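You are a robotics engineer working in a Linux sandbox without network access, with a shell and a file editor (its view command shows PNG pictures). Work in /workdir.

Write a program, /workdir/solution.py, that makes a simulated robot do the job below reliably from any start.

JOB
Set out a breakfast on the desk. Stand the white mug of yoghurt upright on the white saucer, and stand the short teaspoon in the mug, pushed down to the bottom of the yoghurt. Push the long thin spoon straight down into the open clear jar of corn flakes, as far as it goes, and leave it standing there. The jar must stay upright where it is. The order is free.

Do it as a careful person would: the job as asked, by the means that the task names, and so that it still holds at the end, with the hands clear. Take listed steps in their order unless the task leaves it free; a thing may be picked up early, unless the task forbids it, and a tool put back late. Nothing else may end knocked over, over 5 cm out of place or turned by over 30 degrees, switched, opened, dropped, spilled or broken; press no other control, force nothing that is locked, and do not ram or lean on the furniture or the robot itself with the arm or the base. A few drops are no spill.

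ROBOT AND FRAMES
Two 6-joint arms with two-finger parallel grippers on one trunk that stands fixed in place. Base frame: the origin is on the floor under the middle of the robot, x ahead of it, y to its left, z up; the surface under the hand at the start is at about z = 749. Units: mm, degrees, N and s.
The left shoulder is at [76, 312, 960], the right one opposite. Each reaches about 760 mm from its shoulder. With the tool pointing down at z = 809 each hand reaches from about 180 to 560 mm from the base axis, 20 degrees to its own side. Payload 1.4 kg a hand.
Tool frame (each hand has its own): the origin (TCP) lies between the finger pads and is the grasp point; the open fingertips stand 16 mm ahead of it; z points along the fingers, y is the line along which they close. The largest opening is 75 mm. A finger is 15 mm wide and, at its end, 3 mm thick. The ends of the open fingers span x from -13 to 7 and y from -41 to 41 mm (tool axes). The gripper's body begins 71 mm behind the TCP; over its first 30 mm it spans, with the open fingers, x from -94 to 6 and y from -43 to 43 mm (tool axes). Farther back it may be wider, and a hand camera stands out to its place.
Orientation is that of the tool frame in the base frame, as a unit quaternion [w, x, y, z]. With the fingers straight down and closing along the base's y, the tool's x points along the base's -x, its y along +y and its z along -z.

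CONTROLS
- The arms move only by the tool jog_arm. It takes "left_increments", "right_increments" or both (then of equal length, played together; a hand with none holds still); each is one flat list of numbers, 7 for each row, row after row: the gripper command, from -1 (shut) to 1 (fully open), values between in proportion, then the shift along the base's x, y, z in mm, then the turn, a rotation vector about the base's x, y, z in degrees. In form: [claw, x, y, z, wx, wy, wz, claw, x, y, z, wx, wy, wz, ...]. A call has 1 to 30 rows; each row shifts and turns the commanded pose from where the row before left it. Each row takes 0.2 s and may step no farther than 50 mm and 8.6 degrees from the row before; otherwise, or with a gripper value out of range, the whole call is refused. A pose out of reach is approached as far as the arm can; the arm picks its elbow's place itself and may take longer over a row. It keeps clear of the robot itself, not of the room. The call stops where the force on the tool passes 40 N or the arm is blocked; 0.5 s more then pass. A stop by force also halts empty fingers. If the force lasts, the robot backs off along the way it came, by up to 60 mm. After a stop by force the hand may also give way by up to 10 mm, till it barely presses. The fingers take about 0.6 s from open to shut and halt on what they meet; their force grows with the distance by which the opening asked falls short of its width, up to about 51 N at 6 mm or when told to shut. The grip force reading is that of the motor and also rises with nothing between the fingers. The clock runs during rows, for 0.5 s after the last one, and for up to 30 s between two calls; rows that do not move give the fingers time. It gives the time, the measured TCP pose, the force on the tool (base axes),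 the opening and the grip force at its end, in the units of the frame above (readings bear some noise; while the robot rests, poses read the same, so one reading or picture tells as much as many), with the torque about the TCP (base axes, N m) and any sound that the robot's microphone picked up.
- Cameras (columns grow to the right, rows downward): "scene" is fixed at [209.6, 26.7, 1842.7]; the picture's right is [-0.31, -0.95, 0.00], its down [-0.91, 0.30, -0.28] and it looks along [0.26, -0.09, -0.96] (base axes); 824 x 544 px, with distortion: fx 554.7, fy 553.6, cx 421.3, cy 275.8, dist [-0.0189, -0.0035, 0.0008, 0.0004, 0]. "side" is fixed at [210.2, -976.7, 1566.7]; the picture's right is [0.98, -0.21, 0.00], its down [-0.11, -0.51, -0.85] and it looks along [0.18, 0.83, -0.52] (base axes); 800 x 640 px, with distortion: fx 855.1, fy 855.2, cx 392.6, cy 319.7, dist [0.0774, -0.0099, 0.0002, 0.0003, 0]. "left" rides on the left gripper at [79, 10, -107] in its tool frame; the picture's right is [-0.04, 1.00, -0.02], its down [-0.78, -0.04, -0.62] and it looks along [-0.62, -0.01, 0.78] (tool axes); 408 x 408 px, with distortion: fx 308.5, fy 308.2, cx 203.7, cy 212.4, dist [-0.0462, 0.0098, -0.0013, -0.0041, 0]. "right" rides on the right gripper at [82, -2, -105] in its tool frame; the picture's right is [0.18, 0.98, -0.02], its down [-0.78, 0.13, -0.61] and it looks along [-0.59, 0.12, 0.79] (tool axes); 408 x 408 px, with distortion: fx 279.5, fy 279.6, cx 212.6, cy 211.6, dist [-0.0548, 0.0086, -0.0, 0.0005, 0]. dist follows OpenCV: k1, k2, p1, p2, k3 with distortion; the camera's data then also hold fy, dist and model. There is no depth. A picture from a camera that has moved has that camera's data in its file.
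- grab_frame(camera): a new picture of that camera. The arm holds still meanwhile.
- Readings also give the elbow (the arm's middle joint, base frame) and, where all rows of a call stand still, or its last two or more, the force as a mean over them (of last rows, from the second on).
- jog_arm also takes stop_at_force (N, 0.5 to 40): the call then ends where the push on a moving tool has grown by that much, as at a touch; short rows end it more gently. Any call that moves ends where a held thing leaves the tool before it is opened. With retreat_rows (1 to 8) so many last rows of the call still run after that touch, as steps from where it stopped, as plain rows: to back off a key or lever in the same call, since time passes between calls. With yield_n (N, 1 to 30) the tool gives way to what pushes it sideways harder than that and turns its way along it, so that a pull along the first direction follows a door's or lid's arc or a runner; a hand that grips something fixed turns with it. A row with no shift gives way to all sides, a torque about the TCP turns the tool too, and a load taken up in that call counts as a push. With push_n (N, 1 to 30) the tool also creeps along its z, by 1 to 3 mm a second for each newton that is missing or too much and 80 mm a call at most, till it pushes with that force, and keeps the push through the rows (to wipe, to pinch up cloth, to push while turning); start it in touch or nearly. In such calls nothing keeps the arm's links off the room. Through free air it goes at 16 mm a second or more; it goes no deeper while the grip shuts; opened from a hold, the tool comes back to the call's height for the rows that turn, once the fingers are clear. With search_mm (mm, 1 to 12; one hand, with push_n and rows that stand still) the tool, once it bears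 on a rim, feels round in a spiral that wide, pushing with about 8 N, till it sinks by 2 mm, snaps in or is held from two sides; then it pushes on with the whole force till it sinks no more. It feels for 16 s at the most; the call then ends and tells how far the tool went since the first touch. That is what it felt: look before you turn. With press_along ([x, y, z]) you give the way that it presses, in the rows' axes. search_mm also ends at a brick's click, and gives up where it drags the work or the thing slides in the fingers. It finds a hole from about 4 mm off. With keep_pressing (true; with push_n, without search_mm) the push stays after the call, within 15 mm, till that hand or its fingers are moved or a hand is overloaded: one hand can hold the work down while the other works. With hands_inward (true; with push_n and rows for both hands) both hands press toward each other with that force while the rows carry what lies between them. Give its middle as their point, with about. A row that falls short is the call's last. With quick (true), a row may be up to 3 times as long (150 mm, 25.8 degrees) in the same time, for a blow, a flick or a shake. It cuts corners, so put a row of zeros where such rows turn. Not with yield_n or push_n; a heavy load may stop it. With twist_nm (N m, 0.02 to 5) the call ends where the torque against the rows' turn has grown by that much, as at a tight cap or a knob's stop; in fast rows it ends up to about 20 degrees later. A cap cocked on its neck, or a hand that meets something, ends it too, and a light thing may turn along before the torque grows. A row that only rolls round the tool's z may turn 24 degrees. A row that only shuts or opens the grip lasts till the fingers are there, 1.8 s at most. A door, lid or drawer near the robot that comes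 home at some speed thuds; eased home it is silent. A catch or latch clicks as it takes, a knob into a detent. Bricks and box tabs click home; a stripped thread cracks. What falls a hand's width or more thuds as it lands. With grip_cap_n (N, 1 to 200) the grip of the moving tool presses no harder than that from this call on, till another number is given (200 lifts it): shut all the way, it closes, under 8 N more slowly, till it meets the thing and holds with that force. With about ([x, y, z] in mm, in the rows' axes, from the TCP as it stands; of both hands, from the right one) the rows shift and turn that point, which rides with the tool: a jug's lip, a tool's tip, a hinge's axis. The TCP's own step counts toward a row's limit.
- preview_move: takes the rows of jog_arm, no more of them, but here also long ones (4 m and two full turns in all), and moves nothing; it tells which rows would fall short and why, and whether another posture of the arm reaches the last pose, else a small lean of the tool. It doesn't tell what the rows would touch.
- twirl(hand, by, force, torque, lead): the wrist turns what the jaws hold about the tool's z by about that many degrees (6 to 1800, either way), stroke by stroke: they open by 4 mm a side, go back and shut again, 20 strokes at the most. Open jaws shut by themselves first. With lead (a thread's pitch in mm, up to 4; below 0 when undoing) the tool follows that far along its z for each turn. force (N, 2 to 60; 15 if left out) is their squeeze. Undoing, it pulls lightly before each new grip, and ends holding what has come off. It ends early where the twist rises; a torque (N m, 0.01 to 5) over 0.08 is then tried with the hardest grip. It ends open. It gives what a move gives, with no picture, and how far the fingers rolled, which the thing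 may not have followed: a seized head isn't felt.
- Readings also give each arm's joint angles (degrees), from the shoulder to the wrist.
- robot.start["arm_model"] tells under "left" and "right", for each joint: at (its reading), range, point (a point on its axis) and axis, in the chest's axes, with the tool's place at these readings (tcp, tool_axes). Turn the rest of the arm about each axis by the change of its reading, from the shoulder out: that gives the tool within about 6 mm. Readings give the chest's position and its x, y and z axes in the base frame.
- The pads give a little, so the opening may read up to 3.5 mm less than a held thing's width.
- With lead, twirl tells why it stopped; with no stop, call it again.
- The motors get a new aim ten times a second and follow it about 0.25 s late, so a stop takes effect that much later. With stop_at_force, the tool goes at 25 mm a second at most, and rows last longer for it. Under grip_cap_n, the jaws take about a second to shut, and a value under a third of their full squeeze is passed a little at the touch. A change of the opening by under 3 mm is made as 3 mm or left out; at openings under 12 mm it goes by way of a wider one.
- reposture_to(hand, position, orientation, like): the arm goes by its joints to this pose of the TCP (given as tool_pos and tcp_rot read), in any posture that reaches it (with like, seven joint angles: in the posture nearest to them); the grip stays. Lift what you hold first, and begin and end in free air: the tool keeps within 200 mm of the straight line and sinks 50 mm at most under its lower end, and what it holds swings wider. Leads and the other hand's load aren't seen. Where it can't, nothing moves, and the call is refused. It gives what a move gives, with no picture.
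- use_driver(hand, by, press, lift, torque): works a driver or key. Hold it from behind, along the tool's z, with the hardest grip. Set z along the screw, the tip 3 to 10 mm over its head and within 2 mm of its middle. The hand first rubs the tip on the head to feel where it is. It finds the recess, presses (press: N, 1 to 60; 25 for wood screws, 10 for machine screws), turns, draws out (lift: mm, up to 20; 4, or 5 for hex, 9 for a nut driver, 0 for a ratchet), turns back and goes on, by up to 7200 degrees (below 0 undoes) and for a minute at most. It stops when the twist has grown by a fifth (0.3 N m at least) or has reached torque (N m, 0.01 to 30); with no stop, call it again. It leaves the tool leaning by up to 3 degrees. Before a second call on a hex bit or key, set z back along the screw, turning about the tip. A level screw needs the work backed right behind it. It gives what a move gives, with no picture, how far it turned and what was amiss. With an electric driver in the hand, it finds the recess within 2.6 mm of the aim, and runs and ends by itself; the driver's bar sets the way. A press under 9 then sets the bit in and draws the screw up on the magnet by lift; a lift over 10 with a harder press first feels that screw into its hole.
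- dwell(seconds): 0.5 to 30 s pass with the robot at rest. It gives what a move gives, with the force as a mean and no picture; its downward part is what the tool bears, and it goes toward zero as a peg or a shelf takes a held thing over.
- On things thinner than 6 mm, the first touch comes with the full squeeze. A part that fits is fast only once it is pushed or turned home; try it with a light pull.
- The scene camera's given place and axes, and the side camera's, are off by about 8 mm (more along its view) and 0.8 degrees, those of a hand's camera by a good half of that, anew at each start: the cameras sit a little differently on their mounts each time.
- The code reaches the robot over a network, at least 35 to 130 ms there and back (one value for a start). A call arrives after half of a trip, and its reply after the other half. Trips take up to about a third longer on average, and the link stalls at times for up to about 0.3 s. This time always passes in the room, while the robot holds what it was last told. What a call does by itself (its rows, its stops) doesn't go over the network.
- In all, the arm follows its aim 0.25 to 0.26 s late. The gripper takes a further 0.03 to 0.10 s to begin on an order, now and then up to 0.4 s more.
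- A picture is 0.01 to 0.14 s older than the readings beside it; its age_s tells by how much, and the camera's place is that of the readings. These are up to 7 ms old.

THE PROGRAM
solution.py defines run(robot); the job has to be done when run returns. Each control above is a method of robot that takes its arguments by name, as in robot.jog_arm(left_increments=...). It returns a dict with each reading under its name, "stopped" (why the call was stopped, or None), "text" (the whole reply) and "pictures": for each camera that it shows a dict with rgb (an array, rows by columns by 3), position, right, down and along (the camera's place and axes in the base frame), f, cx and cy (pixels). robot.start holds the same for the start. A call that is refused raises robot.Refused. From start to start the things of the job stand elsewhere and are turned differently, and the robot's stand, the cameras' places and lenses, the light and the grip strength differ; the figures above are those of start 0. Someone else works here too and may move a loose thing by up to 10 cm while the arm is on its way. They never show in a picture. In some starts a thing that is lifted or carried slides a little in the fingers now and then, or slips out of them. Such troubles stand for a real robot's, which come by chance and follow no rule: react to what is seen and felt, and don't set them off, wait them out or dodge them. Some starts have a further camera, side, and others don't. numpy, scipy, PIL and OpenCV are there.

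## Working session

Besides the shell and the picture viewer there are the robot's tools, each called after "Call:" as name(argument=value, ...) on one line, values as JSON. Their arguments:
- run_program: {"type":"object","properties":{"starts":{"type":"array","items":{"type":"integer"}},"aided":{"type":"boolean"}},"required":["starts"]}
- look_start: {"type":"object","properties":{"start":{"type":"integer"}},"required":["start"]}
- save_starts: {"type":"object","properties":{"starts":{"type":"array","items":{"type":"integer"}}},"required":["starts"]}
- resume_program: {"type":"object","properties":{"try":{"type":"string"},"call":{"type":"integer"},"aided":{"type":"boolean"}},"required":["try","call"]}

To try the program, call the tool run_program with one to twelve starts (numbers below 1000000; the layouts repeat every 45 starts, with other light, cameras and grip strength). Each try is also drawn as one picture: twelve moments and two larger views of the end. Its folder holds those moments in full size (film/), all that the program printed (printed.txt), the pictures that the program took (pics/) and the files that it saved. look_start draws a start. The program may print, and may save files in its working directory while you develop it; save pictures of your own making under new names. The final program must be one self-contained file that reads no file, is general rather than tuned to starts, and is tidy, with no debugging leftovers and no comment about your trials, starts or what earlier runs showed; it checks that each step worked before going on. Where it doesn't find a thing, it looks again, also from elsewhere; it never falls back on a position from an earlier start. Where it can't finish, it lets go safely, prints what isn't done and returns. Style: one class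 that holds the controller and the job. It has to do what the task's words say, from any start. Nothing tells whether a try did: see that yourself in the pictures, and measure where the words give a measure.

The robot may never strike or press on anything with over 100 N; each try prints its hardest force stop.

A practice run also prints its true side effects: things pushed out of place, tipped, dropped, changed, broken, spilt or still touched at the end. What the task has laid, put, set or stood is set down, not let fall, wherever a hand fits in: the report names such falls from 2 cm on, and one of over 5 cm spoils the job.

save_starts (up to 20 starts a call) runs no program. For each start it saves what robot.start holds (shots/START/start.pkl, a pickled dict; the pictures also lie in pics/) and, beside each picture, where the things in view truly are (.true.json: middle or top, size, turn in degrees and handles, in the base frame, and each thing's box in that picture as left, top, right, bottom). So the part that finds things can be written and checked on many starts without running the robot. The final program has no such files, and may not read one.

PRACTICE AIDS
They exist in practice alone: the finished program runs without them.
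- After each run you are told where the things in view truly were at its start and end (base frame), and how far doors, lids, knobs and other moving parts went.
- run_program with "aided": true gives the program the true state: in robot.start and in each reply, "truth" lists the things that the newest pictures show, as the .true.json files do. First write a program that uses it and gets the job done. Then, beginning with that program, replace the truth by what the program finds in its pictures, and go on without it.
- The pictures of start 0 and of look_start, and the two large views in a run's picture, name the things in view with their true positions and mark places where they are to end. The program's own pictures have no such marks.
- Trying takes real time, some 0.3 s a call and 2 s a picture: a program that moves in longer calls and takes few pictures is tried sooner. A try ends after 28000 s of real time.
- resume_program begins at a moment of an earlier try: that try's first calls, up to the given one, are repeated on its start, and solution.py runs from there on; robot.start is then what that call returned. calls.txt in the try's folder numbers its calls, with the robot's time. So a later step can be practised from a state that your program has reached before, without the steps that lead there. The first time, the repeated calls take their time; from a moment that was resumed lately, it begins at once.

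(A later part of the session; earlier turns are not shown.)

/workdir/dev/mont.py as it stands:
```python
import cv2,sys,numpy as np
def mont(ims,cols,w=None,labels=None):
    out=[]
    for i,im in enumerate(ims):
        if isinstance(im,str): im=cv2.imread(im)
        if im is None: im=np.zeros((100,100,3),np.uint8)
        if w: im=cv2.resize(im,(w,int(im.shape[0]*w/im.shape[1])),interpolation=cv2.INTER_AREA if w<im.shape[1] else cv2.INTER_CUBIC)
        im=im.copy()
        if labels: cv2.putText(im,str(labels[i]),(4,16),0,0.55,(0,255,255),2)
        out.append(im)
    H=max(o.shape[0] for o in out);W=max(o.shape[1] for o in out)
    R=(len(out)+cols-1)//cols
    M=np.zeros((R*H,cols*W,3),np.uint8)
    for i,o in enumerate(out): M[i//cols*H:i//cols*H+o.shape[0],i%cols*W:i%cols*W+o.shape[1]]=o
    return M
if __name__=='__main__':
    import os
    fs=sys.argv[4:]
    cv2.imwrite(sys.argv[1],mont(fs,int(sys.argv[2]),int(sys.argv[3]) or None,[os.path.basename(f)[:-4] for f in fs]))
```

```bash
cd /workdir; cmp solution.py dev/final_c.py && echo same; wc -l solution.py; ls -d */ | head -20; ls -d tries/054* 2>/dev/null || find . -maxdepth 2 -name '054*' | head -20; cat dev/ends.py
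```

```text
same
1458 solution.py
dev/
pics/
runs/
shots/
src/
start0/
./runs/054_start265005
./runs/054_start206899
./runs/054_start62314
./runs/054_start508892
./runs/054_start626316
./runs/054_start989824
./runs/054_start827456
./runs/054_start341737
./runs/054_start228640
./runs/054_start837933
import sys,glob,json,cv2,numpy as np
from mont import mont
ims=[];lab=[]
for a in sys.argv[2:]:
    s,x,y=a.split(',');d=f'/workdir/runs/{sys.argv[1]}_start{s}'
    f=sorted(glob.glob(d+'/pics/*scene.png'))[-1];c=json.load(open(f[:-3]+'json'));im=cv2.imread(f)
    p=np.array([float(x),float(y),830])-c['position'];z=p@c['along'];u=(c['cx']+c['f']*(p@c['right'])/z,c['cy']+c['f']*(p@c['down'])/z);h=int(c['f']*480/z)
    ims.append(cv2.getRectSubPix(im,(h,h),u));lab.append(s)
cv2.imwrite('m1.png',mont(ims,5,300,lab))
```

```bash
cd /workdir; cat src/00_head.py src/10_kin.py src/20_vis.py
```

```text
"""Set out a breakfast: mug on the saucer, teaspoon in the mug, long spoon in the jar.

The scene camera maps the desk. Each hand picture is registered to that map by the pattern of
the desk top, which tells where the hand truly is. Grasps and paths are searched against a
model of the arms and of what stands on the desk. Units: mm, degrees, N, s.
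"""
from collections import Counter
from functools import partial
from itertools import product
from types import SimpleNamespace

import cv2
import numpy as np
from scipy.optimize import least_squares
from scipy.sparse.csgraph import dijkstra
from scipy.spatial.transform import Rotation

# The arms.
SIDE = {"left": 1, "right": -1}
SHOULDER_Z = 959.9
LINKS = ((20, 0, 0), (0, 0, 264), (-60, 0, 245), (0, 0, 74), (0, 0, 0))
JOINT_AXES = (2, 1, 1, 1, 0, 2)
WRIST_TO_TCP = np.array([44.0, 0.0, 166.3])
JOINT_MIN = np.array([-140.0, -60, 28, -85, -85, -115])
JOINT_MAX = np.array([140.0, 115, 165, 86, 85, 115])
JOINT_SCALE = np.array([20.0, 20, 25, 35, 35, 45])
JOINT_SPARE = np.array([5.0, 4, 15, 3.5, 4, 4])
JOINT_GIVE = np.array([0.72, 0.72, 0.72, 5.7, 5.7, 5.7]) / 1000  # degrees per N mm
FOLDS = ((-30, 112, 62), (-42, 120, 62))
SWAY = 2.5 * np.array([1.0, -1, 1, -1, 1, 1])  # enough to turn each joint's friction round
LOOKING_RANGE = ((-70, -10, 45, 10, -35, -75), (70, 60, 120, 80, 35, 75))
HAND_OUTLINE = ((-35, 0, -55, 75), (80, 0, -117, 35))
FULL_OPEN = 75.0
FINGER_CORNERS = np.array([[-13.0, 0, 16], [7, 0, 16]])

# The things, at their nominal sizes.
DESK_HALF = np.array([245.0, 448.0])
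CUPBOARD = np.array([[105.0, 20, 485], [250, 385, 950]])  # corners, from the middle of the desk
MUG_RADIUS, MUG_HEIGHT, YOGHURT_LEVEL = 39.0, 94.0, 67.0
JAR_RADIUS, JAR_HEIGHT = 50.0, 150.0
SAUCER_RADIUS, SAUCER_HEIGHT = 72.0, 21.0
SPOON_LENGTH = {"long spoon": 216.0, "teaspoon": 151.0}
ROUND_THINGS = {"saucer": (SAUCER_RADIUS, SAUCER_HEIGHT), "mug": (MUG_RADIUS, MUG_HEIGHT),
                "lid": (44.0, 16.0), "timer": (32.0, 62.0),
                "jar": (JAR_RADIUS, JAR_HEIGHT), "fan": (104.0, 58.0)}
STANDING_SPOONS = {f"standing {name}": (35.0, size + 15) for name, size in SPOON_LENGTH.items()}
DRUMS = {**ROUND_THINGS, **STANDING_SPOONS}
GOALS = {"long spoon": "jar", "mug": "saucer", "teaspoon": "mug"}
FLOORS = {"jar": 4.0, "saucer": 9.0, "mug": 7.0}
MUG_WEIGHT, TOUCH_FORCE, PLUNGE_FORCE, HARD_FORCE = 5.0, 3.0, 5.0, 14.0
WELL_PLAY = 10.0
FAN_HUB, FAN_RADIUS = 265.0, 138.0

# Handling: the opening on the way down, heights above the desk, and the room to keep.
OPENING = 44.0
HOVER, SKIM_HEIGHT, CARRY_HEIGHT = 40.0, 17.0, 40.0
LEAST_ROOM, TIGHT_ROOM, AMPLE_ROOM = 1.0, 10.0, 30.0
DETOUR_COST = 8.0
MOST_SETBACKS, MOST_ROUNDS = 15, 60

# Flakes and yoghurt barely hold a spoon up, so it stands where the rim catches it at once.
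OFFSET_AND_LEAN = {"long spoon": (18.0, 3.5), "teaspoon": (14.0, 5.0)}

# A spoon that has landed on its edge is laid down with this roll, from which it settles flat.
ON_EDGE, TOPPLE_ROLL = " on edge", 25.0

# Pinches of the mug: the tool's lean from straight down, how deep the fingers reach below the rim,
# and how far short of the mug's middle they stop, which gains reach.
RIM_PINCHES = ((0, 18, 0), (20, 19, 0), (40, 20, 0), (50, 20, 0), (57, 19, 0), (63, 17, 0),
               (69, 14, 0), (75, 11, 0), (66, 12, 4), (69, 11, 4))

# How far off the scene camera, the desk's height and each arm may be before they are calibrated.
DESK_HEIGHT = 749.0
SCENE_DOUBT = np.array([0.8, 0.8, 0.8, 8, 8, 14, 8])
ARM_DOUBT = np.array([0.7, 1, 0.3, 8, 5, 4, 1, 1, 1.2, 1.5, 2, 4, 0.6, 0.6, 0.6, 1.5, 1, 2])

# Channels of a picture, as weights on the logarithms of red, green and blue; ANY is any contrast.
PALE, WHITE, YELLOW, LIGHT, ANY = range(5)
CHANNELS = np.array([[-1, 1, 0], [-0.5, 0, 1], [0, 1, -1], [0, 1, 0]], np.float32)

# How well a picture has to agree with a thing's template, from -1 to 1, to count as showing it.
LEAST_FIT = {"saucer": 0.42, "mug": 0.49, "lid": 0.52, "timer": 0.42, "jar": 0.55}

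UP = np.array([0.0, 0.0, 1.0])


def pose(rotation=(0, 0, 0), shift=(0, 0, 0)):
    """A 4 x 4 pose from a rotation vector and a shift."""
    out = np.eye(4)
    out[:3, :3] = cv2.Rodrigues(np.radians(np.array(rotation, float)))[0]
    out[:3, 3] = shift
    return out


def hinge(axis, angles, shift=(0, 0, 0)):
    """Poses turned about the x, y or z axis (0, 1, 2), one for each angle."""
    angles = np.radians(angles)
    out = np.tile(np.eye(4), np.shape(angles) + (1, 1))
    i, j = (axis + 1) % 3, (axis + 2) % 3
    out[..., i, i] = out[..., j, j] = np.cos(angles)
    out[..., j, i] = np.sin(angles)
    out[..., i, j] = -np.sin(angles)
    out[..., :3, 3] = shift
    return out


def standing(places):
    """The poses of upright things from their places (x, y, z, yaw)."""
    places = np.asarray(places, float)
    return hinge(2, places[..., 3], places[..., :3])


def shifted(frame, shift):
    return pose(shift=shift) @ frame


def inverse(frame):
    return np.linalg.inv(frame)


def carry(frames, points):
    """Points given in one or many frames, expressed in the frames' parent."""
    points = np.atleast_2d(points)
    return points @ np.swapaxes(frames[..., :3, :3], -1, -2) + frames[..., None, :3, 3]


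def turn_between(start, end):
    return np.degrees(Rotation.from_matrix(end[:3, :3] @ start[:3, :3].T).as_rotvec())


def length(vectors):
    return np.linalg.norm(vectors, axis=-1)


def bearing(vectors):
    vectors = np.asarray(vectors)
    return np.degrees(np.arctan2(vectors[..., 1], vectors[..., 0]))


def wrapped(angles):
    return (angles + 180) % 360 - 180


def ring(radius, height, first=-180, last=170, count=36):
    angles = np.radians(np.linspace(first, last, count))
    return np.c_[radius * np.cos(angles), radius * np.sin(angles), np.full(count, height)]


def lattice(*axes):
    return np.stack(np.meshgrid(*axes, indexing="ij"), -1).reshape(-1, len(axes)).astype(float)


def chain(start, end, count):
    return np.linspace(start, end, count)



def arm_model(hand, errors):
    """An arm with given errors of its base, its joint readings and its tool."""
    shoulder = np.array([60.0, 300.0 * SIDE[hand], SHOULDER_Z])
    return SimpleNamespace(base=pose(errors[:3], shoulder + errors[3:6]), offsets=errors[6:12],
                           tool=pose(errors[12:15], WRIST_TO_TCP + errors[15:]))


def link_frames(arm, joints):
    """The frames of an arm's six links at these joint readings; the last is the tool frame."""
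    frames, frame = [], arm.base
    for k, offset in enumerate(((0, 0, 0),) + LINKS):
        frame = frame @ hinge(JOINT_AXES[k], joints[..., k] + arm.offsets[k], offset)
        frames.append(frame)
    frames[-1] = frame @ arm.tool
    return frames


def tool_pose(arm, joints):
    return link_frames(arm, joints)[-1]


def joints_for(arm, tools):
    """The elbow-up joint readings for tool poses; out of reach, the elbow is beyond its limit."""
    wrists = inverse(arm.base) @ tools @ inverse(arm.tool)
    swing = bearing(wrists[..., :2, 3])
    local = hinge(2, -swing) @ wrists
    yaw = -np.degrees(np.arcsin(np.clip(local[..., 1, 2], -1, 1)))
    pitch = np.arctan2(local[..., 0, 2], local[..., 2, 2]) % (2 * np.pi)
    roll = bearing((hinge(0, -yaw) @ hinge(1, -np.degrees(pitch)) @ local)[..., :2, 0])
    out = local[..., 0, 3] - LINKS[0][0] - LINKS[3][2] * np.sin(pitch)
    up = local[..., 2, 3] - LINKS[3][2] * np.cos(pitch)
    upper, fore = length(LINKS[1]), length(LINKS[2])
    cosine = (out ** 2 + up ** 2 - upper ** 2 - fore ** 2) / (2 * upper * fore)
    bend = np.arccos(np.clip(cosine, -1, 1))
    shoulder = np.arctan2(out, up) - np.arctan2(fore * np.sin(bend), upper + fore * np.cos(bend))
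    elbow = bend - np.arctan2(LINKS[2][0], LINKS[2][2])
    lifts = np.degrees([shoulder, elbow, pitch - shoulder - elbow])
    return np.stack([swing, *lifts, yaw, roll], -1) - arm.offsets


def joint_room(joints):
    """Degrees left to the nearest joint limit; negative where a posture is impossible."""
    return np.minimum(joints - JOINT_MIN, JOINT_MAX - joints).min(-1)


def finger_balls(opening):
    """Balls (x, y, z, radius) that fill the two fingers, in the tool frame."""
    finger = np.vstack([chain((4, 2, 13, 3), (-8, 2, 13, 3), 3),
                        chain((3, 3, 5, 4), (-14, 3, 5, 4), 3),
                        chain((2, 4, -5, 5), (-22, 4, -5, 5), 4),
                        chain((-1, 7, -18, 8), (-31, 6, -20, 7), 4),
                        chain((-4, 10, -34, 11), (-45, 9, -38, 10), 3),
                        chain((-7, 13, -54, 15), (-72, 11, -58, 14), 4)])
    finger[:, 1] += opening / 2
    return np.vstack([finger, finger * [1, -1, 1, 1]])


def arm_balls(arm, joints, tips):
    """Balls that fill the arm, the hand with its camera, and the tips given in the tool frame."""
    links = ([(0, 0, -15, 48)],
             np.vstack([chain((0, 0, 0, 45), (0, 0, 210, 42), 5), [(0, 0, 264, 55)]]),
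             np.vstack([[(-45, 0, 35, 52)], chain((-60, 0, 85, 42), (-60, 0, 205, 34), 4)]),
             [(0, 0, 0, 42), (-35, 0, 40, 34), (-68, 0, 74, 42)],
             chain((0, 0, -15, 34), (0, 0, 60, 33), 4),
             np.vstack([lattice([-10, -44, -78], [-26, 0, 26], [-82], [19]), [(90, 0, -117, 26)],
                        chain((0, 0, -126, 11), (68, 0, -120, 13), 5)]),
             tips)
    frames, placed = link_frames(arm, joints), []
    for frame, balls in zip(frames + frames[-1:], map(np.array, links)):
        centres = carry(frame, balls[:, :3])
        placed.append(np.concatenate([centres, 0 * centres[..., :1] + balls[:, 3:]], -1))
    return np.concatenate(placed[:5], -2), placed[5], placed[6]

def make_view(picture):
    """A picture's channels with its lens and the camera pose that was reported for it."""
    axes = np.c_[picture["right"], picture["down"], picture["along"]]
    camera = pose(np.degrees(Rotation.from_matrix(axes).as_rotvec()), picture["position"])
    smooth = cv2.GaussianBlur(np.asarray(picture["rgb"], np.float32), (0, 0), 0.6)
    return SimpleNamespace(
        channels=np.log(smooth + 10) @ CHANNELS.T, reported=camera, camera=camera,
        focal=np.array([picture["f"], picture.get("fy", picture["f"])]),
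        centre=np.array([picture["cx"], picture["cy"]]), dist=picture.get("dist", np.zeros(5)),
        hidden=np.zeros(smooth.shape[:2], np.uint8))


def project(view, points, camera=None):
    """The pixels of points; what lies far outside the field of view lands off the picture."""
    camera = view.camera if camera is None else camera
    local = (points - camera[:3, 3]) @ camera[:3, :3]
    depth = np.maximum(local[..., 2], 1.0)
    x, y = local[..., 0] / depth, local[..., 1] / depth
    shrink = np.minimum(1, 1.6 / np.maximum(np.hypot(x, y), 1e-6))
    x, y = x * shrink, y * shrink
    k1, k2, p1, p2, k3 = view.dist
    r2 = x * x + y * y
    gain = 1 + r2 * (k1 + r2 * (k2 + r2 * k3))
    bent = (x * gain + 2 * p1 * x * y + p2 * (r2 + 2 * x * x),
            y * gain + 2 * p2 * x * y + p1 * (r2 + 2 * y * y))
    return np.stack(bent, -1) * view.focal + view.centre


def sample(image, pixels):
    """An image's values at a table of pixels; NaN outside of it."""
    return cv2.remap(image, pixels.astype(np.float32), None, cv2.INTER_LINEAR,
                     borderValue=(np.nan,) * 4)


def visible_channels(view):
    return np.where(view.hidden[..., None] > 0, np.float32(np.nan), view.channels)


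def cover_balls(view, mask, balls, margin):
    sizes = view.focal[0] * (balls[:, 3] + margin) / length(balls[:, :3] - view.camera[:3, 3])
    for pixel, size in zip(project(view, balls[:, :3]), sizes):
        cv2.circle(mask, (int(pixel[0]), int(pixel[1])), int(size) + 1, 1, -1)


def pairs(inner, outer, channel, step):
    """Rows of a template: the channel is higher by about step at inner than at outer."""
    return np.c_[inner, outer, np.full(len(inner), channel), np.full(len(inner), step)]


def edge(points, outward, gap, channel, step):
    outward = gap * np.asarray(outward) / length(outward)[..., None]
    return pairs(points - outward, points + outward, channel, step)


def round_edge(radius, height, gap, channel, step, slope=0, arc=(-180, 170, 36)):
    return edge(ring(radius, height, *arc), ring(1, slope, *arc), gap, channel, step)


def seam(points, outward, gap):
    """An edge with any contrast across it and none along it."""
    return np.vstack([edge(points, outward, gap, ANY, 0.06),
                      edge(points, np.gradient(points, axis=0), gap / 2, ANY, -0.12)])


def flanks(radius, low, high, distance, count=7):
    """Points and outward normals of the two sides of a cylinder seen from that far along -x."""
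    back = min(radius / distance, 0.9)
    for side in (-1, 1):
        way = np.array([-back, side * np.sqrt(1 - back ** 2), 0])
        yield radius * way + chain(low * UP, high * UP, count), way


def spoon_outline(name):
    """Points and outward normals round a spoon that lies with its bowl toward +x."""
    half = SPOON_LENGTH[name] / 2
    bowl = ring(1, 0, -140, 140, 15)
    points = [bowl * [19, 11.5, 0] + [half - 19, 0, 4.5], chain((-half, -3, 2), (-half, 3, 2), 4)]
    normals = [bowl * [11.5, 19, 0], np.tile([-1, 0, 0], (4, 1))]
    for side in (-1, 1):
        points.append(chain((4 - half, 6 * side, 2), (half - 46, 2.8 * side, 2), 12))
        normals.append(np.tile([0, side, 0], (12, 1)))
    return np.vstack(points), np.vstack(normals)


def template(name, gap, distance=np.inf):
    """How a thing stands out from the desk. Round things are described as seen from -x."""
    far, near = (-90, 90, 19), (115, 245, 9)
    if name in SPOON_LENGTH:
        parts = [edge(*spoon_outline(name), gap, WHITE, 0.25)]
    elif name.endswith(ON_EDGE):
        half = SPOON_LENGTH[name.removesuffix(ON_EDGE)] / 2
        ridge = chain((3 - half, 0, 12), (half - 41, 0, 14), 20)
        bowl = chain((half - 30, 0, 12), (half - 6, 0, 12), 3)
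        sides, ends = np.outer([-1, 1], [0, 2 * gap + 2, 0]), ridge[[0, -1]]
        parts = [pairs(ridge, ridge + side, WHITE, 0.2) for side in sides]
        parts += [pairs(bowl, bowl + 1.5 * side, LIGHT, -0.1) for side in sides]
        parts.append(pairs(ends, ends + np.outer([-1, 1], [2 * gap + 6, 0, 0]), WHITE, 0.2))
    elif name == "saucer":
        parts = [round_edge(68, 20, gap, WHITE, 0.3), round_edge(68, 20, gap, LIGHT, 0.3)]
    elif name == "lid":
        parts = [round_edge(44, 12, gap + 1, YELLOW, 0.6),
                 pairs(ring(20, 16), ring(56, 8), LIGHT, 0.5)]
    elif name == "timer":
        parts = [pairs(ring(r, 60), ring(48, 35), PALE, -1.0) for r in (8, 23)]
    elif name == "mug":
        parts = [round_edge(MUG_RADIUS - 0.5, MUG_HEIGHT - 1, gap, WHITE, 0.25, 0.5, far),
                 round_edge(MUG_RADIUS - 2, 3, gap, PALE, 0.25, -0.5, near),
                 *(edge(*flank, gap, PALE, 0.2) for flank in flanks(MUG_RADIUS, 20, 88, distance)),
                 pairs(ring(26, MUG_HEIGHT, 90, 270, 10), ring(60, 0, 90, 270, 10), WHITE, 0.7),
                 pairs(ring(36, MUG_HEIGHT, 90, 270, 10), ring(60, 0, 90, 270, 10), LIGHT, 0.6)]
    elif name == "mug from above":
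        arcs = ((MUG_RADIUS, MUG_HEIGHT - 1, 0, ()), (MUG_RADIUS - 7, YOGHURT_LEVEL, 0, far),
                (MUG_RADIUS - 2, 3, -0.5, (100, 260, 17)))
        parts = [seam(ring(r, z, *arc), ring(1, slope, *arc), gap) for r, z, slope, arc in arcs]
        shades = ((-8, 0, ()), (3, 0, ()), (-6, -14, (-70, 70, 19)))
        parts += [pairs(ring(MUG_RADIUS - 2.5, MUG_HEIGHT, *arc),
                        ring(MUG_RADIUS + out, MUG_HEIGHT + up, *arc), LIGHT, 0.2)
                  for out, up, arc in shades]
    elif name == "mug from aside":
        parts = [seam(*flank, gap) for flank in flanks(38, 40, 91, distance, 24)]
        parts.append(seam(ring(38, MUG_HEIGHT, *far), ring(1, 1, *far), gap))
    elif name == "handle":
        line, sides = chain((45, 0, 76), (63, 0, 73), 5), np.array([[0, -1, 0], [0, 1, 0]])
        parts = [pairs(line, line + 15 * side, WHITE, 0.4) for side in sides]
        parts += [seam(line + 6 * side, side, 2) for side in sides]
    elif name == "jar":
        parts = [round_edge(42.5, JAR_HEIGHT, gap, PALE, 0.12, 0.5, (-40, 40, 7)),
                 round_edge(JAR_RADIUS, 122, gap, PALE, 0.12, 0.2, far),
                 round_edge(JAR_RADIUS - 1, 5, gap, PALE, 0.12, -0.5, near)]
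        parts += [edge(*flank, gap, PALE, 0.12) for flank in flanks(JAR_RADIUS, 15, 115, distance)]
    elif name == "flakes":
        parts = [pairs(ring(14, 105, count=12), ring(46, 105, count=12), YELLOW, 0.4)]
    elif name == "fan":
        parts = [round_edge(104, 5, gap, PALE, 0.2), round_edge(104, 5, gap, LIGHT, -0.3)]
    else:
        sides = (lattice([DESK_HALF[0]], np.linspace(-430, 430, 30), [0]),
                 lattice(np.linspace(-230, 230, 20), [DESK_HALF[1]], [0]))
        parts = [edge(sign * side, sign * side.mean(0), gap, PALE, -0.2)
                 for side, sign in product(sides, (-1, 1))]
    return np.vstack(parts)


def votes(view, rows, frames, slack=1):
    """How well each row of a template agrees with the picture, from -1 to 1, at each pose."""
    image, out = visible_channels(view), []
    column, channel = np.arange(len(rows)), rows[:, 6].astype(int)
    for first in range(0, len(frames), 4000):
        some = frames[first:first + 4000]
        inner, outer = (sample(image, project(view, carry(some, rows[:, k:k + 3]))) for k in (0, 3))
        steps = np.dstack([inner - outer, length(inner - outer) - 0.07])
        out.append(np.tanh(steps[:, column, channel] / (slack * rows[:, 7])))
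    return np.vstack(out)


def agreement(view, rows, frames, slack=1):
    return np.nan_to_num(votes(view, rows, frames, slack), nan=0.1 / slack).mean(1)


def climb(score, start, spread, rounds=7):
    """The best parameters near start, by a shrinking random search."""
    random = np.random.default_rng(0)
    best, spread = np.array(start, float), np.array(spread, float)
    for _ in range(rounds):
        tries = np.vstack([best, best + spread * random.normal(size=(120, len(best)))])
        best = tries[score(tries).argmax()]
        spread = spread * 0.6
    return best


def facing(view, name, places):
    """Template poses for places: a round thing turns its -x side to the camera."""
    places = np.array(places, float)
    if name.startswith(("mug", "jar")):
        places[:, 3] = bearing(places[:, :3] - view.camera[:3, 3])
    return standing(places)


def match(view, name, places, gap, slack=1):
    distance = length(np.median(places[:, :2], 0) - view.camera[:2, 3])
    frames = facing(view, name, places)
    score = agreement(view, template(name, gap, max(distance, 100)), frames, slack)
    if name == "jar" and slack == 1:
        score += 0.5 * agreement(view, template("flakes", gap), frames)
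    return score


def finest_gap(view, place):
    return max(1.2 * length(place[:3] - view.camera[:3, 3]) / view.focal[0], 1.2)


def outline_votes(view, name, place):
    distance = max(length(place[:2] - view.camera[:2, 3]), 100)
    rows = template(name, 1.5 * finest_gap(view, place), distance)
    return votes(view, rows, facing(view, name, place[None]))[0]


def refine(view, name, place, spread=4.0):
    """Fit a thing near a place: its new place, how well it fits and how much of it is in view."""
    fine = finest_gap(view, place)
    turn = {"desk": 0.15, "long spoon": 0.5, "teaspoon": 0.7}.get(name.removesuffix(ON_EDGE), 0)
    for gap, reach, slack in ((max(fine, spread), spread, 1), (fine, 0.4 * spread, 3)):
        place = climb(lambda tries: match(view, name, tries, gap, slack), place,
                      [reach, reach, 0, reach * turn], 5)
    vote = outline_votes(view, name, place)
    seen = np.isfinite(vote)
    vote = vote[seen] if seen.any() else np.zeros(1)
    thin, unbroken = "spoon" in name, (vote > 0.2).mean() > 0.87
    score = match(view, name, place[None], fine, 3 if thin else 1)[0] + 0.2 * (thin and unbroken)
    return SimpleNamespace(place=place, score=score, seen=seen.mean(), fit=vote.mean(),
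                           unbroken=unbroken)


def search(view, name, places, gap):
    """The best fit of a thing among coarsely spaced places."""
    scores, found = match(view, name, places, gap), []
    for _ in range(5):
        best = places[scores.argmax()]
        found.append(refine(view, name, best, gap))
        if "spoon" in name:
            found.append(refine(view, name, found[-1].place + [0, 0, 0, 180], gap))
        near = length(places[:, :2] - best[:2]) < 3 * gap
        scores[near & (abs(wrapped(places[:, 3] - best[3])) < 30)] = -9
    return max(found, key=lambda one: one.score)
```

```bash
cd /workdir; cat src/25_scene.py src/27_reg.py src/30_plan.py
```

```text
def bulk(name, place):
    """Points round each convex part of a thing."""
    frame = standing(place)
    if name in SPOON_LENGTH:
        half = SPOON_LENGTH[name] / 2
        parts = [lattice([-half, half], [-10, 10], [3])]
    elif name == "cupboard":
        parts = [lattice(*chain(*CUPBOARD, 6).T)]
    elif name == "fan":
        head = [np.vstack([ring(r, x)[:, [2, 0, 1]] for r, x in rings]) + FAN_HUB * UP
                for rings in (((134, 37), (100, 77), (100, -3)), ((54, -10), (50, -115)))]
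        parts = head + [ring(104, 5), np.vstack([ring(25, 0), ring(25, FAN_HUB)]) - [35, 0, 0]]
    else:
        radius, height = DRUMS[name]
        parts = [np.vstack([ring(radius, 0), ring(radius, height)])]
        if name == "mug":
            parts.append(lattice([39, 72], [-7, 7], [20, 80]))
    return [carry(frame, part) for part in parts]


def find_desk(views, height):
    """The desk's place, x pointing to the wall. All views find it, the first one fits it."""
    spots = lattice(np.arange(0, 950, 26), np.arange(-900, 900, 26), [height])
    pales = [values_at(view, view.channels[..., PALE], spots) for view in views]
    wood = spots[np.any([pale < np.nanpercentile(pale, [3, 70]) @ [0.6, 0.4] for pale in pales], 0)]

    def cover(places):
        return np.hstack([(abs(carry(frames, wood)[..., :2]) < DESK_HALF).all(2).mean(1)
                          for frames in np.array_split(inverse(standing(places)), 60)])

    def score(places):
        edges = [agreement(view, template("desk", 20), standing(places)) for view in views]
        return cover(places) + np.mean(edges, 0) + 0.5 * match(views[0], "desk", places, 9)

    places = lattice(np.arange(350, 750, 12), np.arange(-560, 560, 12), [height],
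                     np.arange(-62, 63, 2))
    places = places[abs(places[:, 3] - bearing(places)) < 24]
    places = places[np.argsort(-cover(places))[:3000]]
    place = climb(score, places[score(places).argmax()], [6, 6, 0, 1], 3)
    return refine(views[0], "desk", place, 6).place


def desk_spots(desk, step, border):
    half = DESK_HALF - border
    local = lattice(np.arange(-half[0], half[0], step), np.arange(-half[1], half[1], step), [0])
    return carry(standing(desk), local)


def values_at(view, image, points):
    pixels = project(view, points)
    return np.concatenate([sample(image, pixels[None, k:k + 30000])[0]
                           for k in range(0, len(pixels), 30000)])


def find_round(view, name, desk, others):
    """Search the desk for a round thing, away from the other things."""
    spots = desk_spots(desk, 6, 25)
    for other, place in others.items():
        if other in ROUND_THINGS:
            apart = ROUND_THINGS[other][0] + ROUND_THINGS[name][0] - 15
            spots = spots[length(spots[:, :2] - place[:2]) > apart]
    return search(view, name, np.c_[spots, np.zeros(len(spots))], 5)


def find_mug(view, desk, others):
    """Search the desk and the saucer for the mug; its yaw is that of its handle."""
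    on_desk = find_round(view, "mug", desk, others)
    found = on_desk if on_desk.fit > LEAST_FIT["mug"] else None
    if "saucer" in others:
        offsets = lattice(range(-36, 37, 3), range(-36, 37, 3), [FLOORS["saucer"]], [0])
        on_saucer = search(view, "mug from above", others["saucer"] + offsets, 3)
        if on_saucer.fit > max(0.5 * on_desk.score, 0.25):
            found = on_saucer
    if found is None:
        return None
    yaws = np.arange(-180, 180, 2.0)
    score = agreement(view, template("handle", 0), hinge(2, yaws, found.place[:3]))
    return np.r_[found.place[:3], yaws[sum(np.roll(score, k) for k in range(-3, 4)).argmax()]]


def find_spoon(view, name, desk):
    """Search the desk for a lying spoon, starting from its thin bright streaks."""
    size = int(32 * view.focal[0] / length(desk[:3] - view.camera[:3, 3])) | 1
    disc = cv2.getStructuringElement(cv2.MORPH_ELLIPSE, (size, size))
    streaks = cv2.morphologyEx(view.channels[..., WHITE], cv2.MORPH_TOPHAT, disc)
    spots = desk_spots(desk, 3, 0)
    strength = np.nan_to_num(values_at(view, streaks * (view.hidden == 0), spots))
    spots = spots[np.argsort(-strength)[:900]]
    yaws = np.arange(-180, 180, 4.0)
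    places = np.c_[np.repeat(spots, len(yaws), 0), np.tile(yaws, len(spots))]
    return search(view, name, places, 4)


def fan_marks(view, desk):
    """How much each pixel looks like the fan's wire cage, and like its dark foot and motor."""
    image = visible_channels(view)
    wood = np.nanmedian(values_at(view, image, desk_spots(desk, 15, 0)), 0)
    light = view.channels[..., LIGHT]
    busy = cv2.blur(np.minimum(abs(light - cv2.medianBlur(light, 5)), 0.2), (9, 9))
    grey = (image[..., PALE] - wood[PALE] - 0.2) / 0.1
    return np.tanh(np.minimum([(busy - 0.04) / 0.02, (wood[LIGHT] + 0.1 - light) / 0.2], grey))


def find_fan(views, desk):
    """The fan, which faces away from the wall. All views find its foot, the first one its turn."""
    spots, yaws = desk_spots(desk, 12, 75), desk[3] + np.arange(110, 251, 20)
    views = [view for view in views if (values_at(view, np.float32(view.hidden), spots) == 0).any()]
    marks = [fan_marks(view, desk) for view in views]
    cage = np.vstack([ring(r, x, -20, 200, 12)[:, [2, 0, 1]] for r, x in ((125, 37), (100, 62))])
    motor = lattice([-100, -75, -50], [-35, 0, 35], [0, 25])

    def likeness(view, wires, dark, frames):
        parts = ((wires, cage + FAN_HUB * UP), (np.fmax(dark, 0.5 * wires), motor + FAN_HUB * UP),
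                 (np.fmax(dark, wires), ring(92, 8, count=18)))
        looks = [sample(mark, project(view, carry(frames, points))) for mark, points in parts]
        rim = votes(view, template("fan", 10), frames)
        return np.nan_to_num(np.hstack(looks)).mean(1) + np.nan_to_num(rim).mean(1)

    def score(places):
        return sum(likeness(view, *mark, standing(places)) for view, mark in zip(views, marks))

    def cover(place):
        (wires, dark), inside = marks[0], without(views[0], {"fan": place}).hidden > 0
        return np.nansum(np.maximum(wires, 0.3 * np.minimum(dark, 0))[inside])

    places = np.c_[np.repeat(spots, len(yaws), 0), np.tile(yaws, len(spots))]
    foot = climb(score, places[score(places).argmax()], [6, 6, 0, 5], 4)[:3]
    return max((np.r_[foot, yaw] for yaw in np.arange(yaws[0], yaws[-1], 4)), key=cover)


def without(view, things):
    """A copy of a view in which these things are masked."""
    hidden = view.hidden.copy()
    for name, place in things.items():
        for part in bulk(name, place):
            cv2.fillConvexPoly(hidden, cv2.convexHull(np.int32(project(view, part).round())), 1)
    return SimpleNamespace(**{**vars(view), "hidden": hidden})


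def find_thing(view, name, desk, others):
    """The place of a thing beside the others, or None if the view doesn't show it."""
    if name in SPOON_LENGTH:
        found = find_spoon(without(view, others), name, desk)
        least_seen = 0.4 if found.fit > 0.83 and f"standing {name}" not in others else 0.9
        return found.place if found.unbroken and found.seen > least_seen else None
    if name == "mug":
        return find_mug(view, desk, others)
    if name == "jar" and "lid" in others:
        view = without(view, {"lid": others["lid"]})
    found = find_round(view, name, desk, others)
    return found.place if (found.score if name == "jar" else found.fit) > LEAST_FIT[name] else None


def finger_template(opening, gap):
    """The outline of the dark fingers as the hand camera sees it, in the tool frame."""
    rows = []
    for side in (-1, 1):
        mirror, out = np.array([1, side, 1]), [0, side * opening / 2, 0]
        for points, normal in ((chain((-8, 0.1, 14), (-40, 1.7, -22), 8), (0, -1, 0)),
                               (chain((6, 1.6, 16), (6, 2.4, 16), 4), (1, 0, 0.6)),
                               (chain((6, 3.2, 14), (6, 5.7, 0), 5), (0, 1, 0)),
                               (chain((6, 7.3, -10), (6, 21.5, -44), 8), (0, 1, 0))):
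            rows.append(edge(points * mirror + out, normal * mirror, gap, LIGHT, -0.4))
    return np.vstack(rows)


def find_fingers(view, mount, opening):
    """How far the fingers lie from where the camera's mount puts them, and how well they fit."""
    view = SimpleNamespace(**{**vars(view), "camera": mount, "hidden": 0 * view.hidden})

    def score(gap, shifts):
        frames = hinge(2, np.zeros(len(shifts)), shifts)
        return agreement(view, finger_template(opening, gap), frames) - 2e-4 * length(shifts) ** 2

    shift = np.zeros(3)
    for gap in (2.0, 1.0, 0.5):
        shift = climb(partial(score, gap), shift, [2 * gap] * 3)
    return shift, agreement(view, finger_template(opening, 1.0), pose(shift=shift)[None])[0]



def desk_grid(desk, step):
    xs, ys = (np.arange(-half + 6, half - 5, step) for half in DESK_HALF)
    return carry(standing(desk), lattice(xs, ys, [0])).reshape(len(xs), len(ys), 3)


def bare_wood(view, desk):
    """A picture's brightness where it shows bare desk top; NaN elsewhere."""
    pale, yellow = (visible_channels(view)[..., channel] for channel in (PALE, YELLOW))
    typical = np.nanpercentile(np.r_[values_at(view, pale, desk_spots(desk, 15, 0)), -0.4], 35)
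    wood = np.uint8((pale < 0.4 * typical) & (pale > -1.0) & (yellow < 1.0))
    wood = cv2.erode(cv2.medianBlur(wood, 5), np.ones((5, 5)))
    return np.where(wood > 0, view.channels[..., LIGHT], np.float32(np.nan))


def desk_pattern(view, wood, grid, camera):
    """The mottling of the desk top at a grid's points, and where the picture shows it."""
    light = sample(wood, project(view, grid, camera))
    rays = camera[:3, 3] - grid
    shown = np.float32(np.isfinite(light) & (rays[..., 2] > 0.33 * length(rays)))
    light = np.nan_to_num(light) * shown
    step = length(grid[0, 1] - grid[0, 0])
    fine, broad = (cv2.GaussianBlur(light, (0, 0), blur / step)
                   / (cv2.GaussianBlur(shown, (0, 0), blur / step) + 1e-4) for blur in (1.8, 8))
    return np.clip((fine - broad) * shown, -0.15, 0.15), shown


def rough_camera(view, scene, desk):
    """The camera pose near the expected one that best lays its pattern over the scene's."""
    step, reach = 4, 10
    grid, wood, found = desk_grid(desk, step), bare_wood(view, desk), []
    known = np.pad(desk_pattern(scene, bare_wood(scene, desk), grid, scene.camera)[0], reach)
    for turn in lattice([-3, 0, 3], [-3, 0, 3], np.linspace(-7.5, 7.5, 7)):
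        camera = pose(turn, view.camera[:3, 3]) @ shifted(view.camera, -view.camera[:3, 3])
        pattern = desk_pattern(view, wood, grid, camera)[0]
        likeness = cv2.matchTemplate(known, pattern, cv2.TM_CCORR) / (cv2.norm(pattern) + 1e-6)
        shift = step * (np.array(np.unravel_index(likeness.argmax(), likeness.shape)) - reach)
        found.append((likeness.max(), shifted(camera, standing(desk)[:3, :2] @ shift)))
    return max(found, key=lambda one: one[0])[1]


def patch_shifts(seen, known, reach):
    """Rows of (row, column, shift in rows, shift in columns) for the patches that match."""
    half, out = 13, []
    (pattern, shown), (reference, mapped) = seen, known
    reference = np.pad(reference, reach)
    for i, j in product(*(range(0, size - 2 * half, 10) for size in pattern.shape)):
        patch = np.s_[i:i + 2 * half + 1, j:j + 2 * half + 1]
        if (shown[patch] * mapped[patch]).mean() < 0.65:
            continue
        around = reference[i:i + 2 * (half + reach) + 1, j:j + 2 * (half + reach) + 1]
        likeness = cv2.matchTemplate(around, pattern[patch], cv2.TM_CCOEFF_NORMED)
        y, x = np.unravel_index(likeness.argmax(), likeness.shape)
        if likeness[y, x] > 0.6 and 0 < min(x, y) and max(x, y) < 2 * reach:
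            fine = [(a - c) / (2 * a - 4 * b + 2 * c - 1e-9)
                    for a, b, c in (likeness[y - 1:y + 2, x], likeness[y, x - 1:x + 2])]
            out.append([i + half, j + half, y - reach + fine[0], x - reach + fine[1]])
    return np.reshape(out, (-1, 4))


def fit_camera(view, camera, points, pixels):
    """The camera pose that brings points onto their pixels, and which of them agree with it."""
    def misfit(change):
        return (project(view, points, camera @ pose(change[:3], change[3:])) - pixels).ravel()

    fit = least_squares(misfit, np.zeros(6), loss="cauchy")
    return camera @ pose(fit.x[:3], fit.x[3:]), length(fit.fun.reshape(-1, 2)) < 1.5


def shared_spots(view, scene, desk):
    """Pixels of the same spots of the desk top in a hand picture and in the scene picture."""
    step, camera = 2, rough_camera(view, scene, desk)
    grid, wood = desk_grid(desk, step), bare_wood(view, desk)
    known = desk_pattern(scene, bare_wood(scene, desk), grid, scene.camera)
    for reach in (7, 4, 3):
        found = patch_shifts(desk_pattern(view, wood, grid, camera), known, reach)
        if len(found) < 14:
            return None
        points = grid[tuple(found[:, :2].astype(int).T)]
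        pixels = project(view, points, camera)
        points = points + step * found[:, 2:] @ standing(desk)[:3, :2].T
        camera, agree = fit_camera(view, camera, points, pixels)
    return (pixels[agree], project(scene, points[agree])) if agree.mean() > 0.7 else None


def on_level(view, pixels, height, camera):
    """The points at a given height that a camera sees at these pixels."""
    lens = np.vstack([np.c_[np.diag(view.focal), view.centre], UP])
    flat = cv2.undistortPoints(pixels[:, None], lens, np.array(view.dist, float))[:, 0]
    rays = np.c_[flat, np.ones(len(flat))] @ camera[:3, :3].T
    return camera[:3, 3] + rays * (height - camera[2, 3]) / rays[:, 2:]


def adjust(scene, mounts, sightings):
    """The scene camera's pose, the desk's height and the arms that best explain the sightings."""
    doubt = np.r_[SCENE_DOUBT, ARM_DOUBT, ARM_DOUBT]

    def world(guess):
        errors = guess * doubt
        arms = dict(zip(SIDE, map(arm_model, SIDE, errors[7:].reshape(2, -1))))
        return scene.reported @ pose(errors[:3], errors[3:6]), DESK_HEIGHT + errors[6], arms

    def misfit(guess):
        camera, height, arms = world(guess)
        parts = [guess]
        for hand, joints, view, pixels, scene_pixels in sightings:
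            points = on_level(scene, scene_pixels, height, camera)
            off = project(view, points, tool_pose(arms[hand], joints) @ mounts[hand]) - pixels
            parts.append(off.ravel() * np.sqrt(8 / (len(off) + 30)))
        return np.concatenate(parts)

    return world(least_squares(misfit, 0 * doubt).x)


def box(frame, low, high):
    low, high = np.array(low, float), np.array(high, float)
    return inverse(frame @ pose(shift=(low + high) / 2)), (high - low) / 2


def drum(frame, radius, height):
    return inverse(frame @ pose(shift=height / 2 * UP)), np.array([radius, height / 2])


def ball(centre, radius):
    return pose(shift=-centre), np.array([radius])


def distance(solids, points):
    """How far points are from the nearest of some boxes, drums and balls; negative inside."""
    flat = np.float32(points.reshape(-1, 3).T)
    nearest = np.full(flat.shape[1], 999, np.float32)
    for into, half in solids:
        local = np.float32(into[:3, :3]) @ flat + np.float32(into[:3, 3:])
        round_axes = 4 - len(half)
        extent = np.vstack([np.sqrt((local[:round_axes] ** 2).sum(0)), abs(local[round_axes:])])
        beyond = extent - np.float32(half)[:, None]
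        gap = np.sqrt((np.maximum(beyond, 0) ** 2).sum(0)) + np.minimum(beyond.max(0), 0)
        nearest = np.minimum(nearest, gap)
    return nearest.reshape(points.shape[:-1])


def room_solids(desk):
    """The desk, the wall and its cupboard, the filing cabinet and the robot's stand."""
    frame, (deep, wide) = standing(desk), DESK_HALF
    return {"desk": [box(frame, (-deep, -wide, -500), (deep, wide, 0))],
            "room": [box(frame, (deep + 5, -2000, -500), (2000, 2000, 2000)),
                     box(frame, CUPBOARD[0] - (30, 0, 0), CUPBOARD[1]),
                     box(frame, (-deep - 70, -2000, -500), (deep, -wide - 10, 270)),
                     box(np.eye(4), (-300, -430, 0), (165, 430, 860)),
                     drum(pose(shift=(-100, 0, 0)), 60, 2000)]}


def thing_solids(name, place):
    frame = standing(place)
    if name in SPOON_LENGTH:
        half = SPOON_LENGTH[name] / 2
        return {name: [box(frame, (-half, -8, -9), (half, 8, 3))]}
    solids = {name: [drum(frame, *DRUMS[name])]}
    if name == "fan":
        solids[name] += [drum(frame, 60, FAN_HUB), ball(place[:3] + FAN_HUB * UP, FAN_RADIUS)]
    if name == "saucer":
        rim = [ball(place[:3] + point, 12) for point in ring(60, SAUCER_HEIGHT - 12)[::2]]
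        solids[name] = [drum(frame, SAUCER_RADIUS, FLOORS[name] + 2), *rim]
    if name == "mug":
        solids["mug handle"] = [box(frame, (MUG_RADIUS, -6, 15), (72, 6, 80))]
    return solids


def thing_balls(name):
    """Balls that fill a thing that is carried, in its own frame."""
    if name in SPOON_LENGTH:
        half = SPOON_LENGTH[name] / 2
        return chain((6 - half, 0, 2, 7), (half - 12, 0, 2, 16), 9)
    body = [np.c_[ring(23, z, -180, 135, 8), np.full(8, 18)] for z in (15, 47, 79)]
    return np.vstack(body + [chain((55, 0, 32, 17), (55, 0, 64, 17), 2)])


def clearance(arm, joints, tips, solids, touching=()):
    """The room that an arm has in each posture; its tips may touch the solids named."""
    room = 5 * joint_room(joints) + 5
    possible = room > -60
    links, body, tips = arm_balls(arm, joints[possible], tips)
    outer, inner = np.concatenate([body[:, 9:], tips[:, ::3]], 1)[:, :, None], links[:, None, :15]
    from_itself = length(outer[..., :3] - inner[..., :3]) - outer[..., 3] - inner[..., 3]
    gaps = [room[possible], from_itself.min((1, 2)) + 18]
    bare = np.concatenate([links[:, 2:], body], 1)
    whole = np.concatenate([bare, tips], 1)
    for name, parts in solids.items():
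        balls = bare if name in touching else whole
        gap = (distance(parts, balls[..., :3]) - balls[..., 3]).min(1)
        gaps.append(gap + 10 * (name in touching))
    room[possible] = np.min(gaps, 0)
    return room


def spoon_grasps(name):
    """Pinches of a lying spoon's handle. A skewed pinch turns the spoon into line as it shuts,
    unless a slanting edge of a finger rides over the handle."""
    half = SPOON_LENGTH[name] / 2
    for lean, flip, along, skew in product(
            (-41, -33, -24, -12, 0, 10, 20, 28, 35, 42), (0, 180),
            np.arange(14, 2 * half - 50, 16), (-40, -28, -16, 0, 16, 28, 40)):
        tool = hinge(1, -lean) @ hinge(0, 180) @ hinge(2, flip)
        corners = carry(tool, FINGER_CORNERS)
        lowest = (corners @ [0.01, 0, 1]).argmin()
        if lowest == 0 and abs(lean) > 36:
            continue
        hold = shifted(tool, (along - half, 0, 0) - corners[lowest])
        middle = carry(hold, FINGER_CORNERS).mean(0)
        cost = 0.15 * abs(lean - 10) + abs(skew) * ((1.0, 0.4)[lowest] if lean else 0.25)
        yield (hinge(2, skew, middle) @ shifted(hold, -middle), hold, cost + 2 * (along < 20),
               999 * bool(skew))


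def mug_grasps():
    """Pinches of the mug's wall at the rim; a flat hand reaches far, but the mug sags in it."""
    for (lean, depth, short), side, turn in product(RIM_PINCHES, (-1, 1), range(0, 360, 10)):
        tool = hinge(1, 180 - lean)
        front, lowest = carry(tool, FINGER_CORNERS)
        slope = np.tan(np.radians(lean))
        ahead, behind = min(front[0] - lowest[0], depth / max(slope, 0.1)), depth * slope
        corner = [(behind - ahead) / 2, side * (MUG_RADIUS - 5), MUG_HEIGHT - depth]
        hold = shifted(tool, corner - lowest)
        yield (hinge(2, turn) @ shifted(hold, (-short, 0, 0)), hinge(2, turn) @ hold,
               (lean / 20) ** 2 + 2 * short, 18 * (lean > 45))


def grasps(name):
    """Tool poses in a thing's frame before and after the fingers shut, the cost of each grasp,
    and what it costs more to bring the thing all the way to its goal with it."""
    return map(np.array, zip(*(mug_grasps() if name == "mug" else spoon_grasps(name))))


def worth(rooms, costs):
    values = rooms - costs - 2 * np.maximum(TIGHT_ROOM - rooms, 0)
    return np.where(rooms > LEAST_ROOM, values, -999.0)


def alike(holds, hold):
    return abs(holds - hold)[:, :3, :3].max((1, 2)) < 0.3


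def best_few(holds, values):
    """The indices of some good grasps that are unlike each other."""
    for _ in range(7):
        best = values.argmax()
        if values[best] > -90:
            yield best
        values = np.where(alike(holds, holds[best]), -999, values)


def polyline(corners, scale):
    """Points along straight legs, about a tenth of the scale apart."""
    legs = [chain(a, b, int(10 * abs((b - a) / scale).max()) + 2)[1:]
            for a, b in zip(corners, corners[1:])]
    return np.vstack([corners[0], *legs])


def way_out(point, clearance, scale, margin):
    """Short steps from a tight spot toward more room."""
    random, steps = np.random.default_rng(0), [point]
    while len(steps) < 25 and clearance(steps[-1][None])[0] < margin:
        ways = random.normal(size=(80, len(point)))
        tries = np.vstack([steps[-1], steps[-1] + 0.07 * scale * ways / length(ways)[:, None]])
        steps.append(tries[clearance(tries).argmax()])
    return steps


def route(start, goal, clearance, scale, margin):
    """A path that keeps a margin except near its ends, or None: two random trees, grown to meet."""
    def reach(first, last):
        leg = polyline([first, last], scale)
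        clear = np.cumprod(clearance(leg) >= margin).sum()
        return last if clear == len(leg) else leg[int(0.7 * clear)]

    out, back = (way_out(end, clearance, scale, margin + 2) for end in (start, goal))
    if clearance(np.array([out[-1], back[-1]])).min() < margin:
        return None
    random, trees, target = np.random.default_rng(1), ([out[-1:]], [back[-1:]]), back[-1]
    for turn in range(500):
        for tree in trees[::(-1) ** turn]:
            path = tree[length((np.array([path[-1] for path in tree]) - target) / scale).argmin()]
            target = reach(path[-1], target)
            tree.append(path + [target])
        if trees[0][-1][-1] is trees[1][-1][-1]:
            break
        target = start + random.uniform() * (goal - start)
        target = target + scale * min(0.4 + turn / 40, 1.8) * random.normal(size=len(start))
    else:
        return None
    path = polyline(trees[0][-1] + trees[1][-1][::-1], scale)
    for _ in range(40 * bool(turn)):
        first, last = np.sort(random.integers(len(path), size=2))
        leg = polyline(path[[first, last]], scale)
        if clearance(leg).min() >= margin:
            path = np.vstack([path[:first], leg, path[last + 1:]])
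    return np.vstack([out, path, back[::-1]])
```

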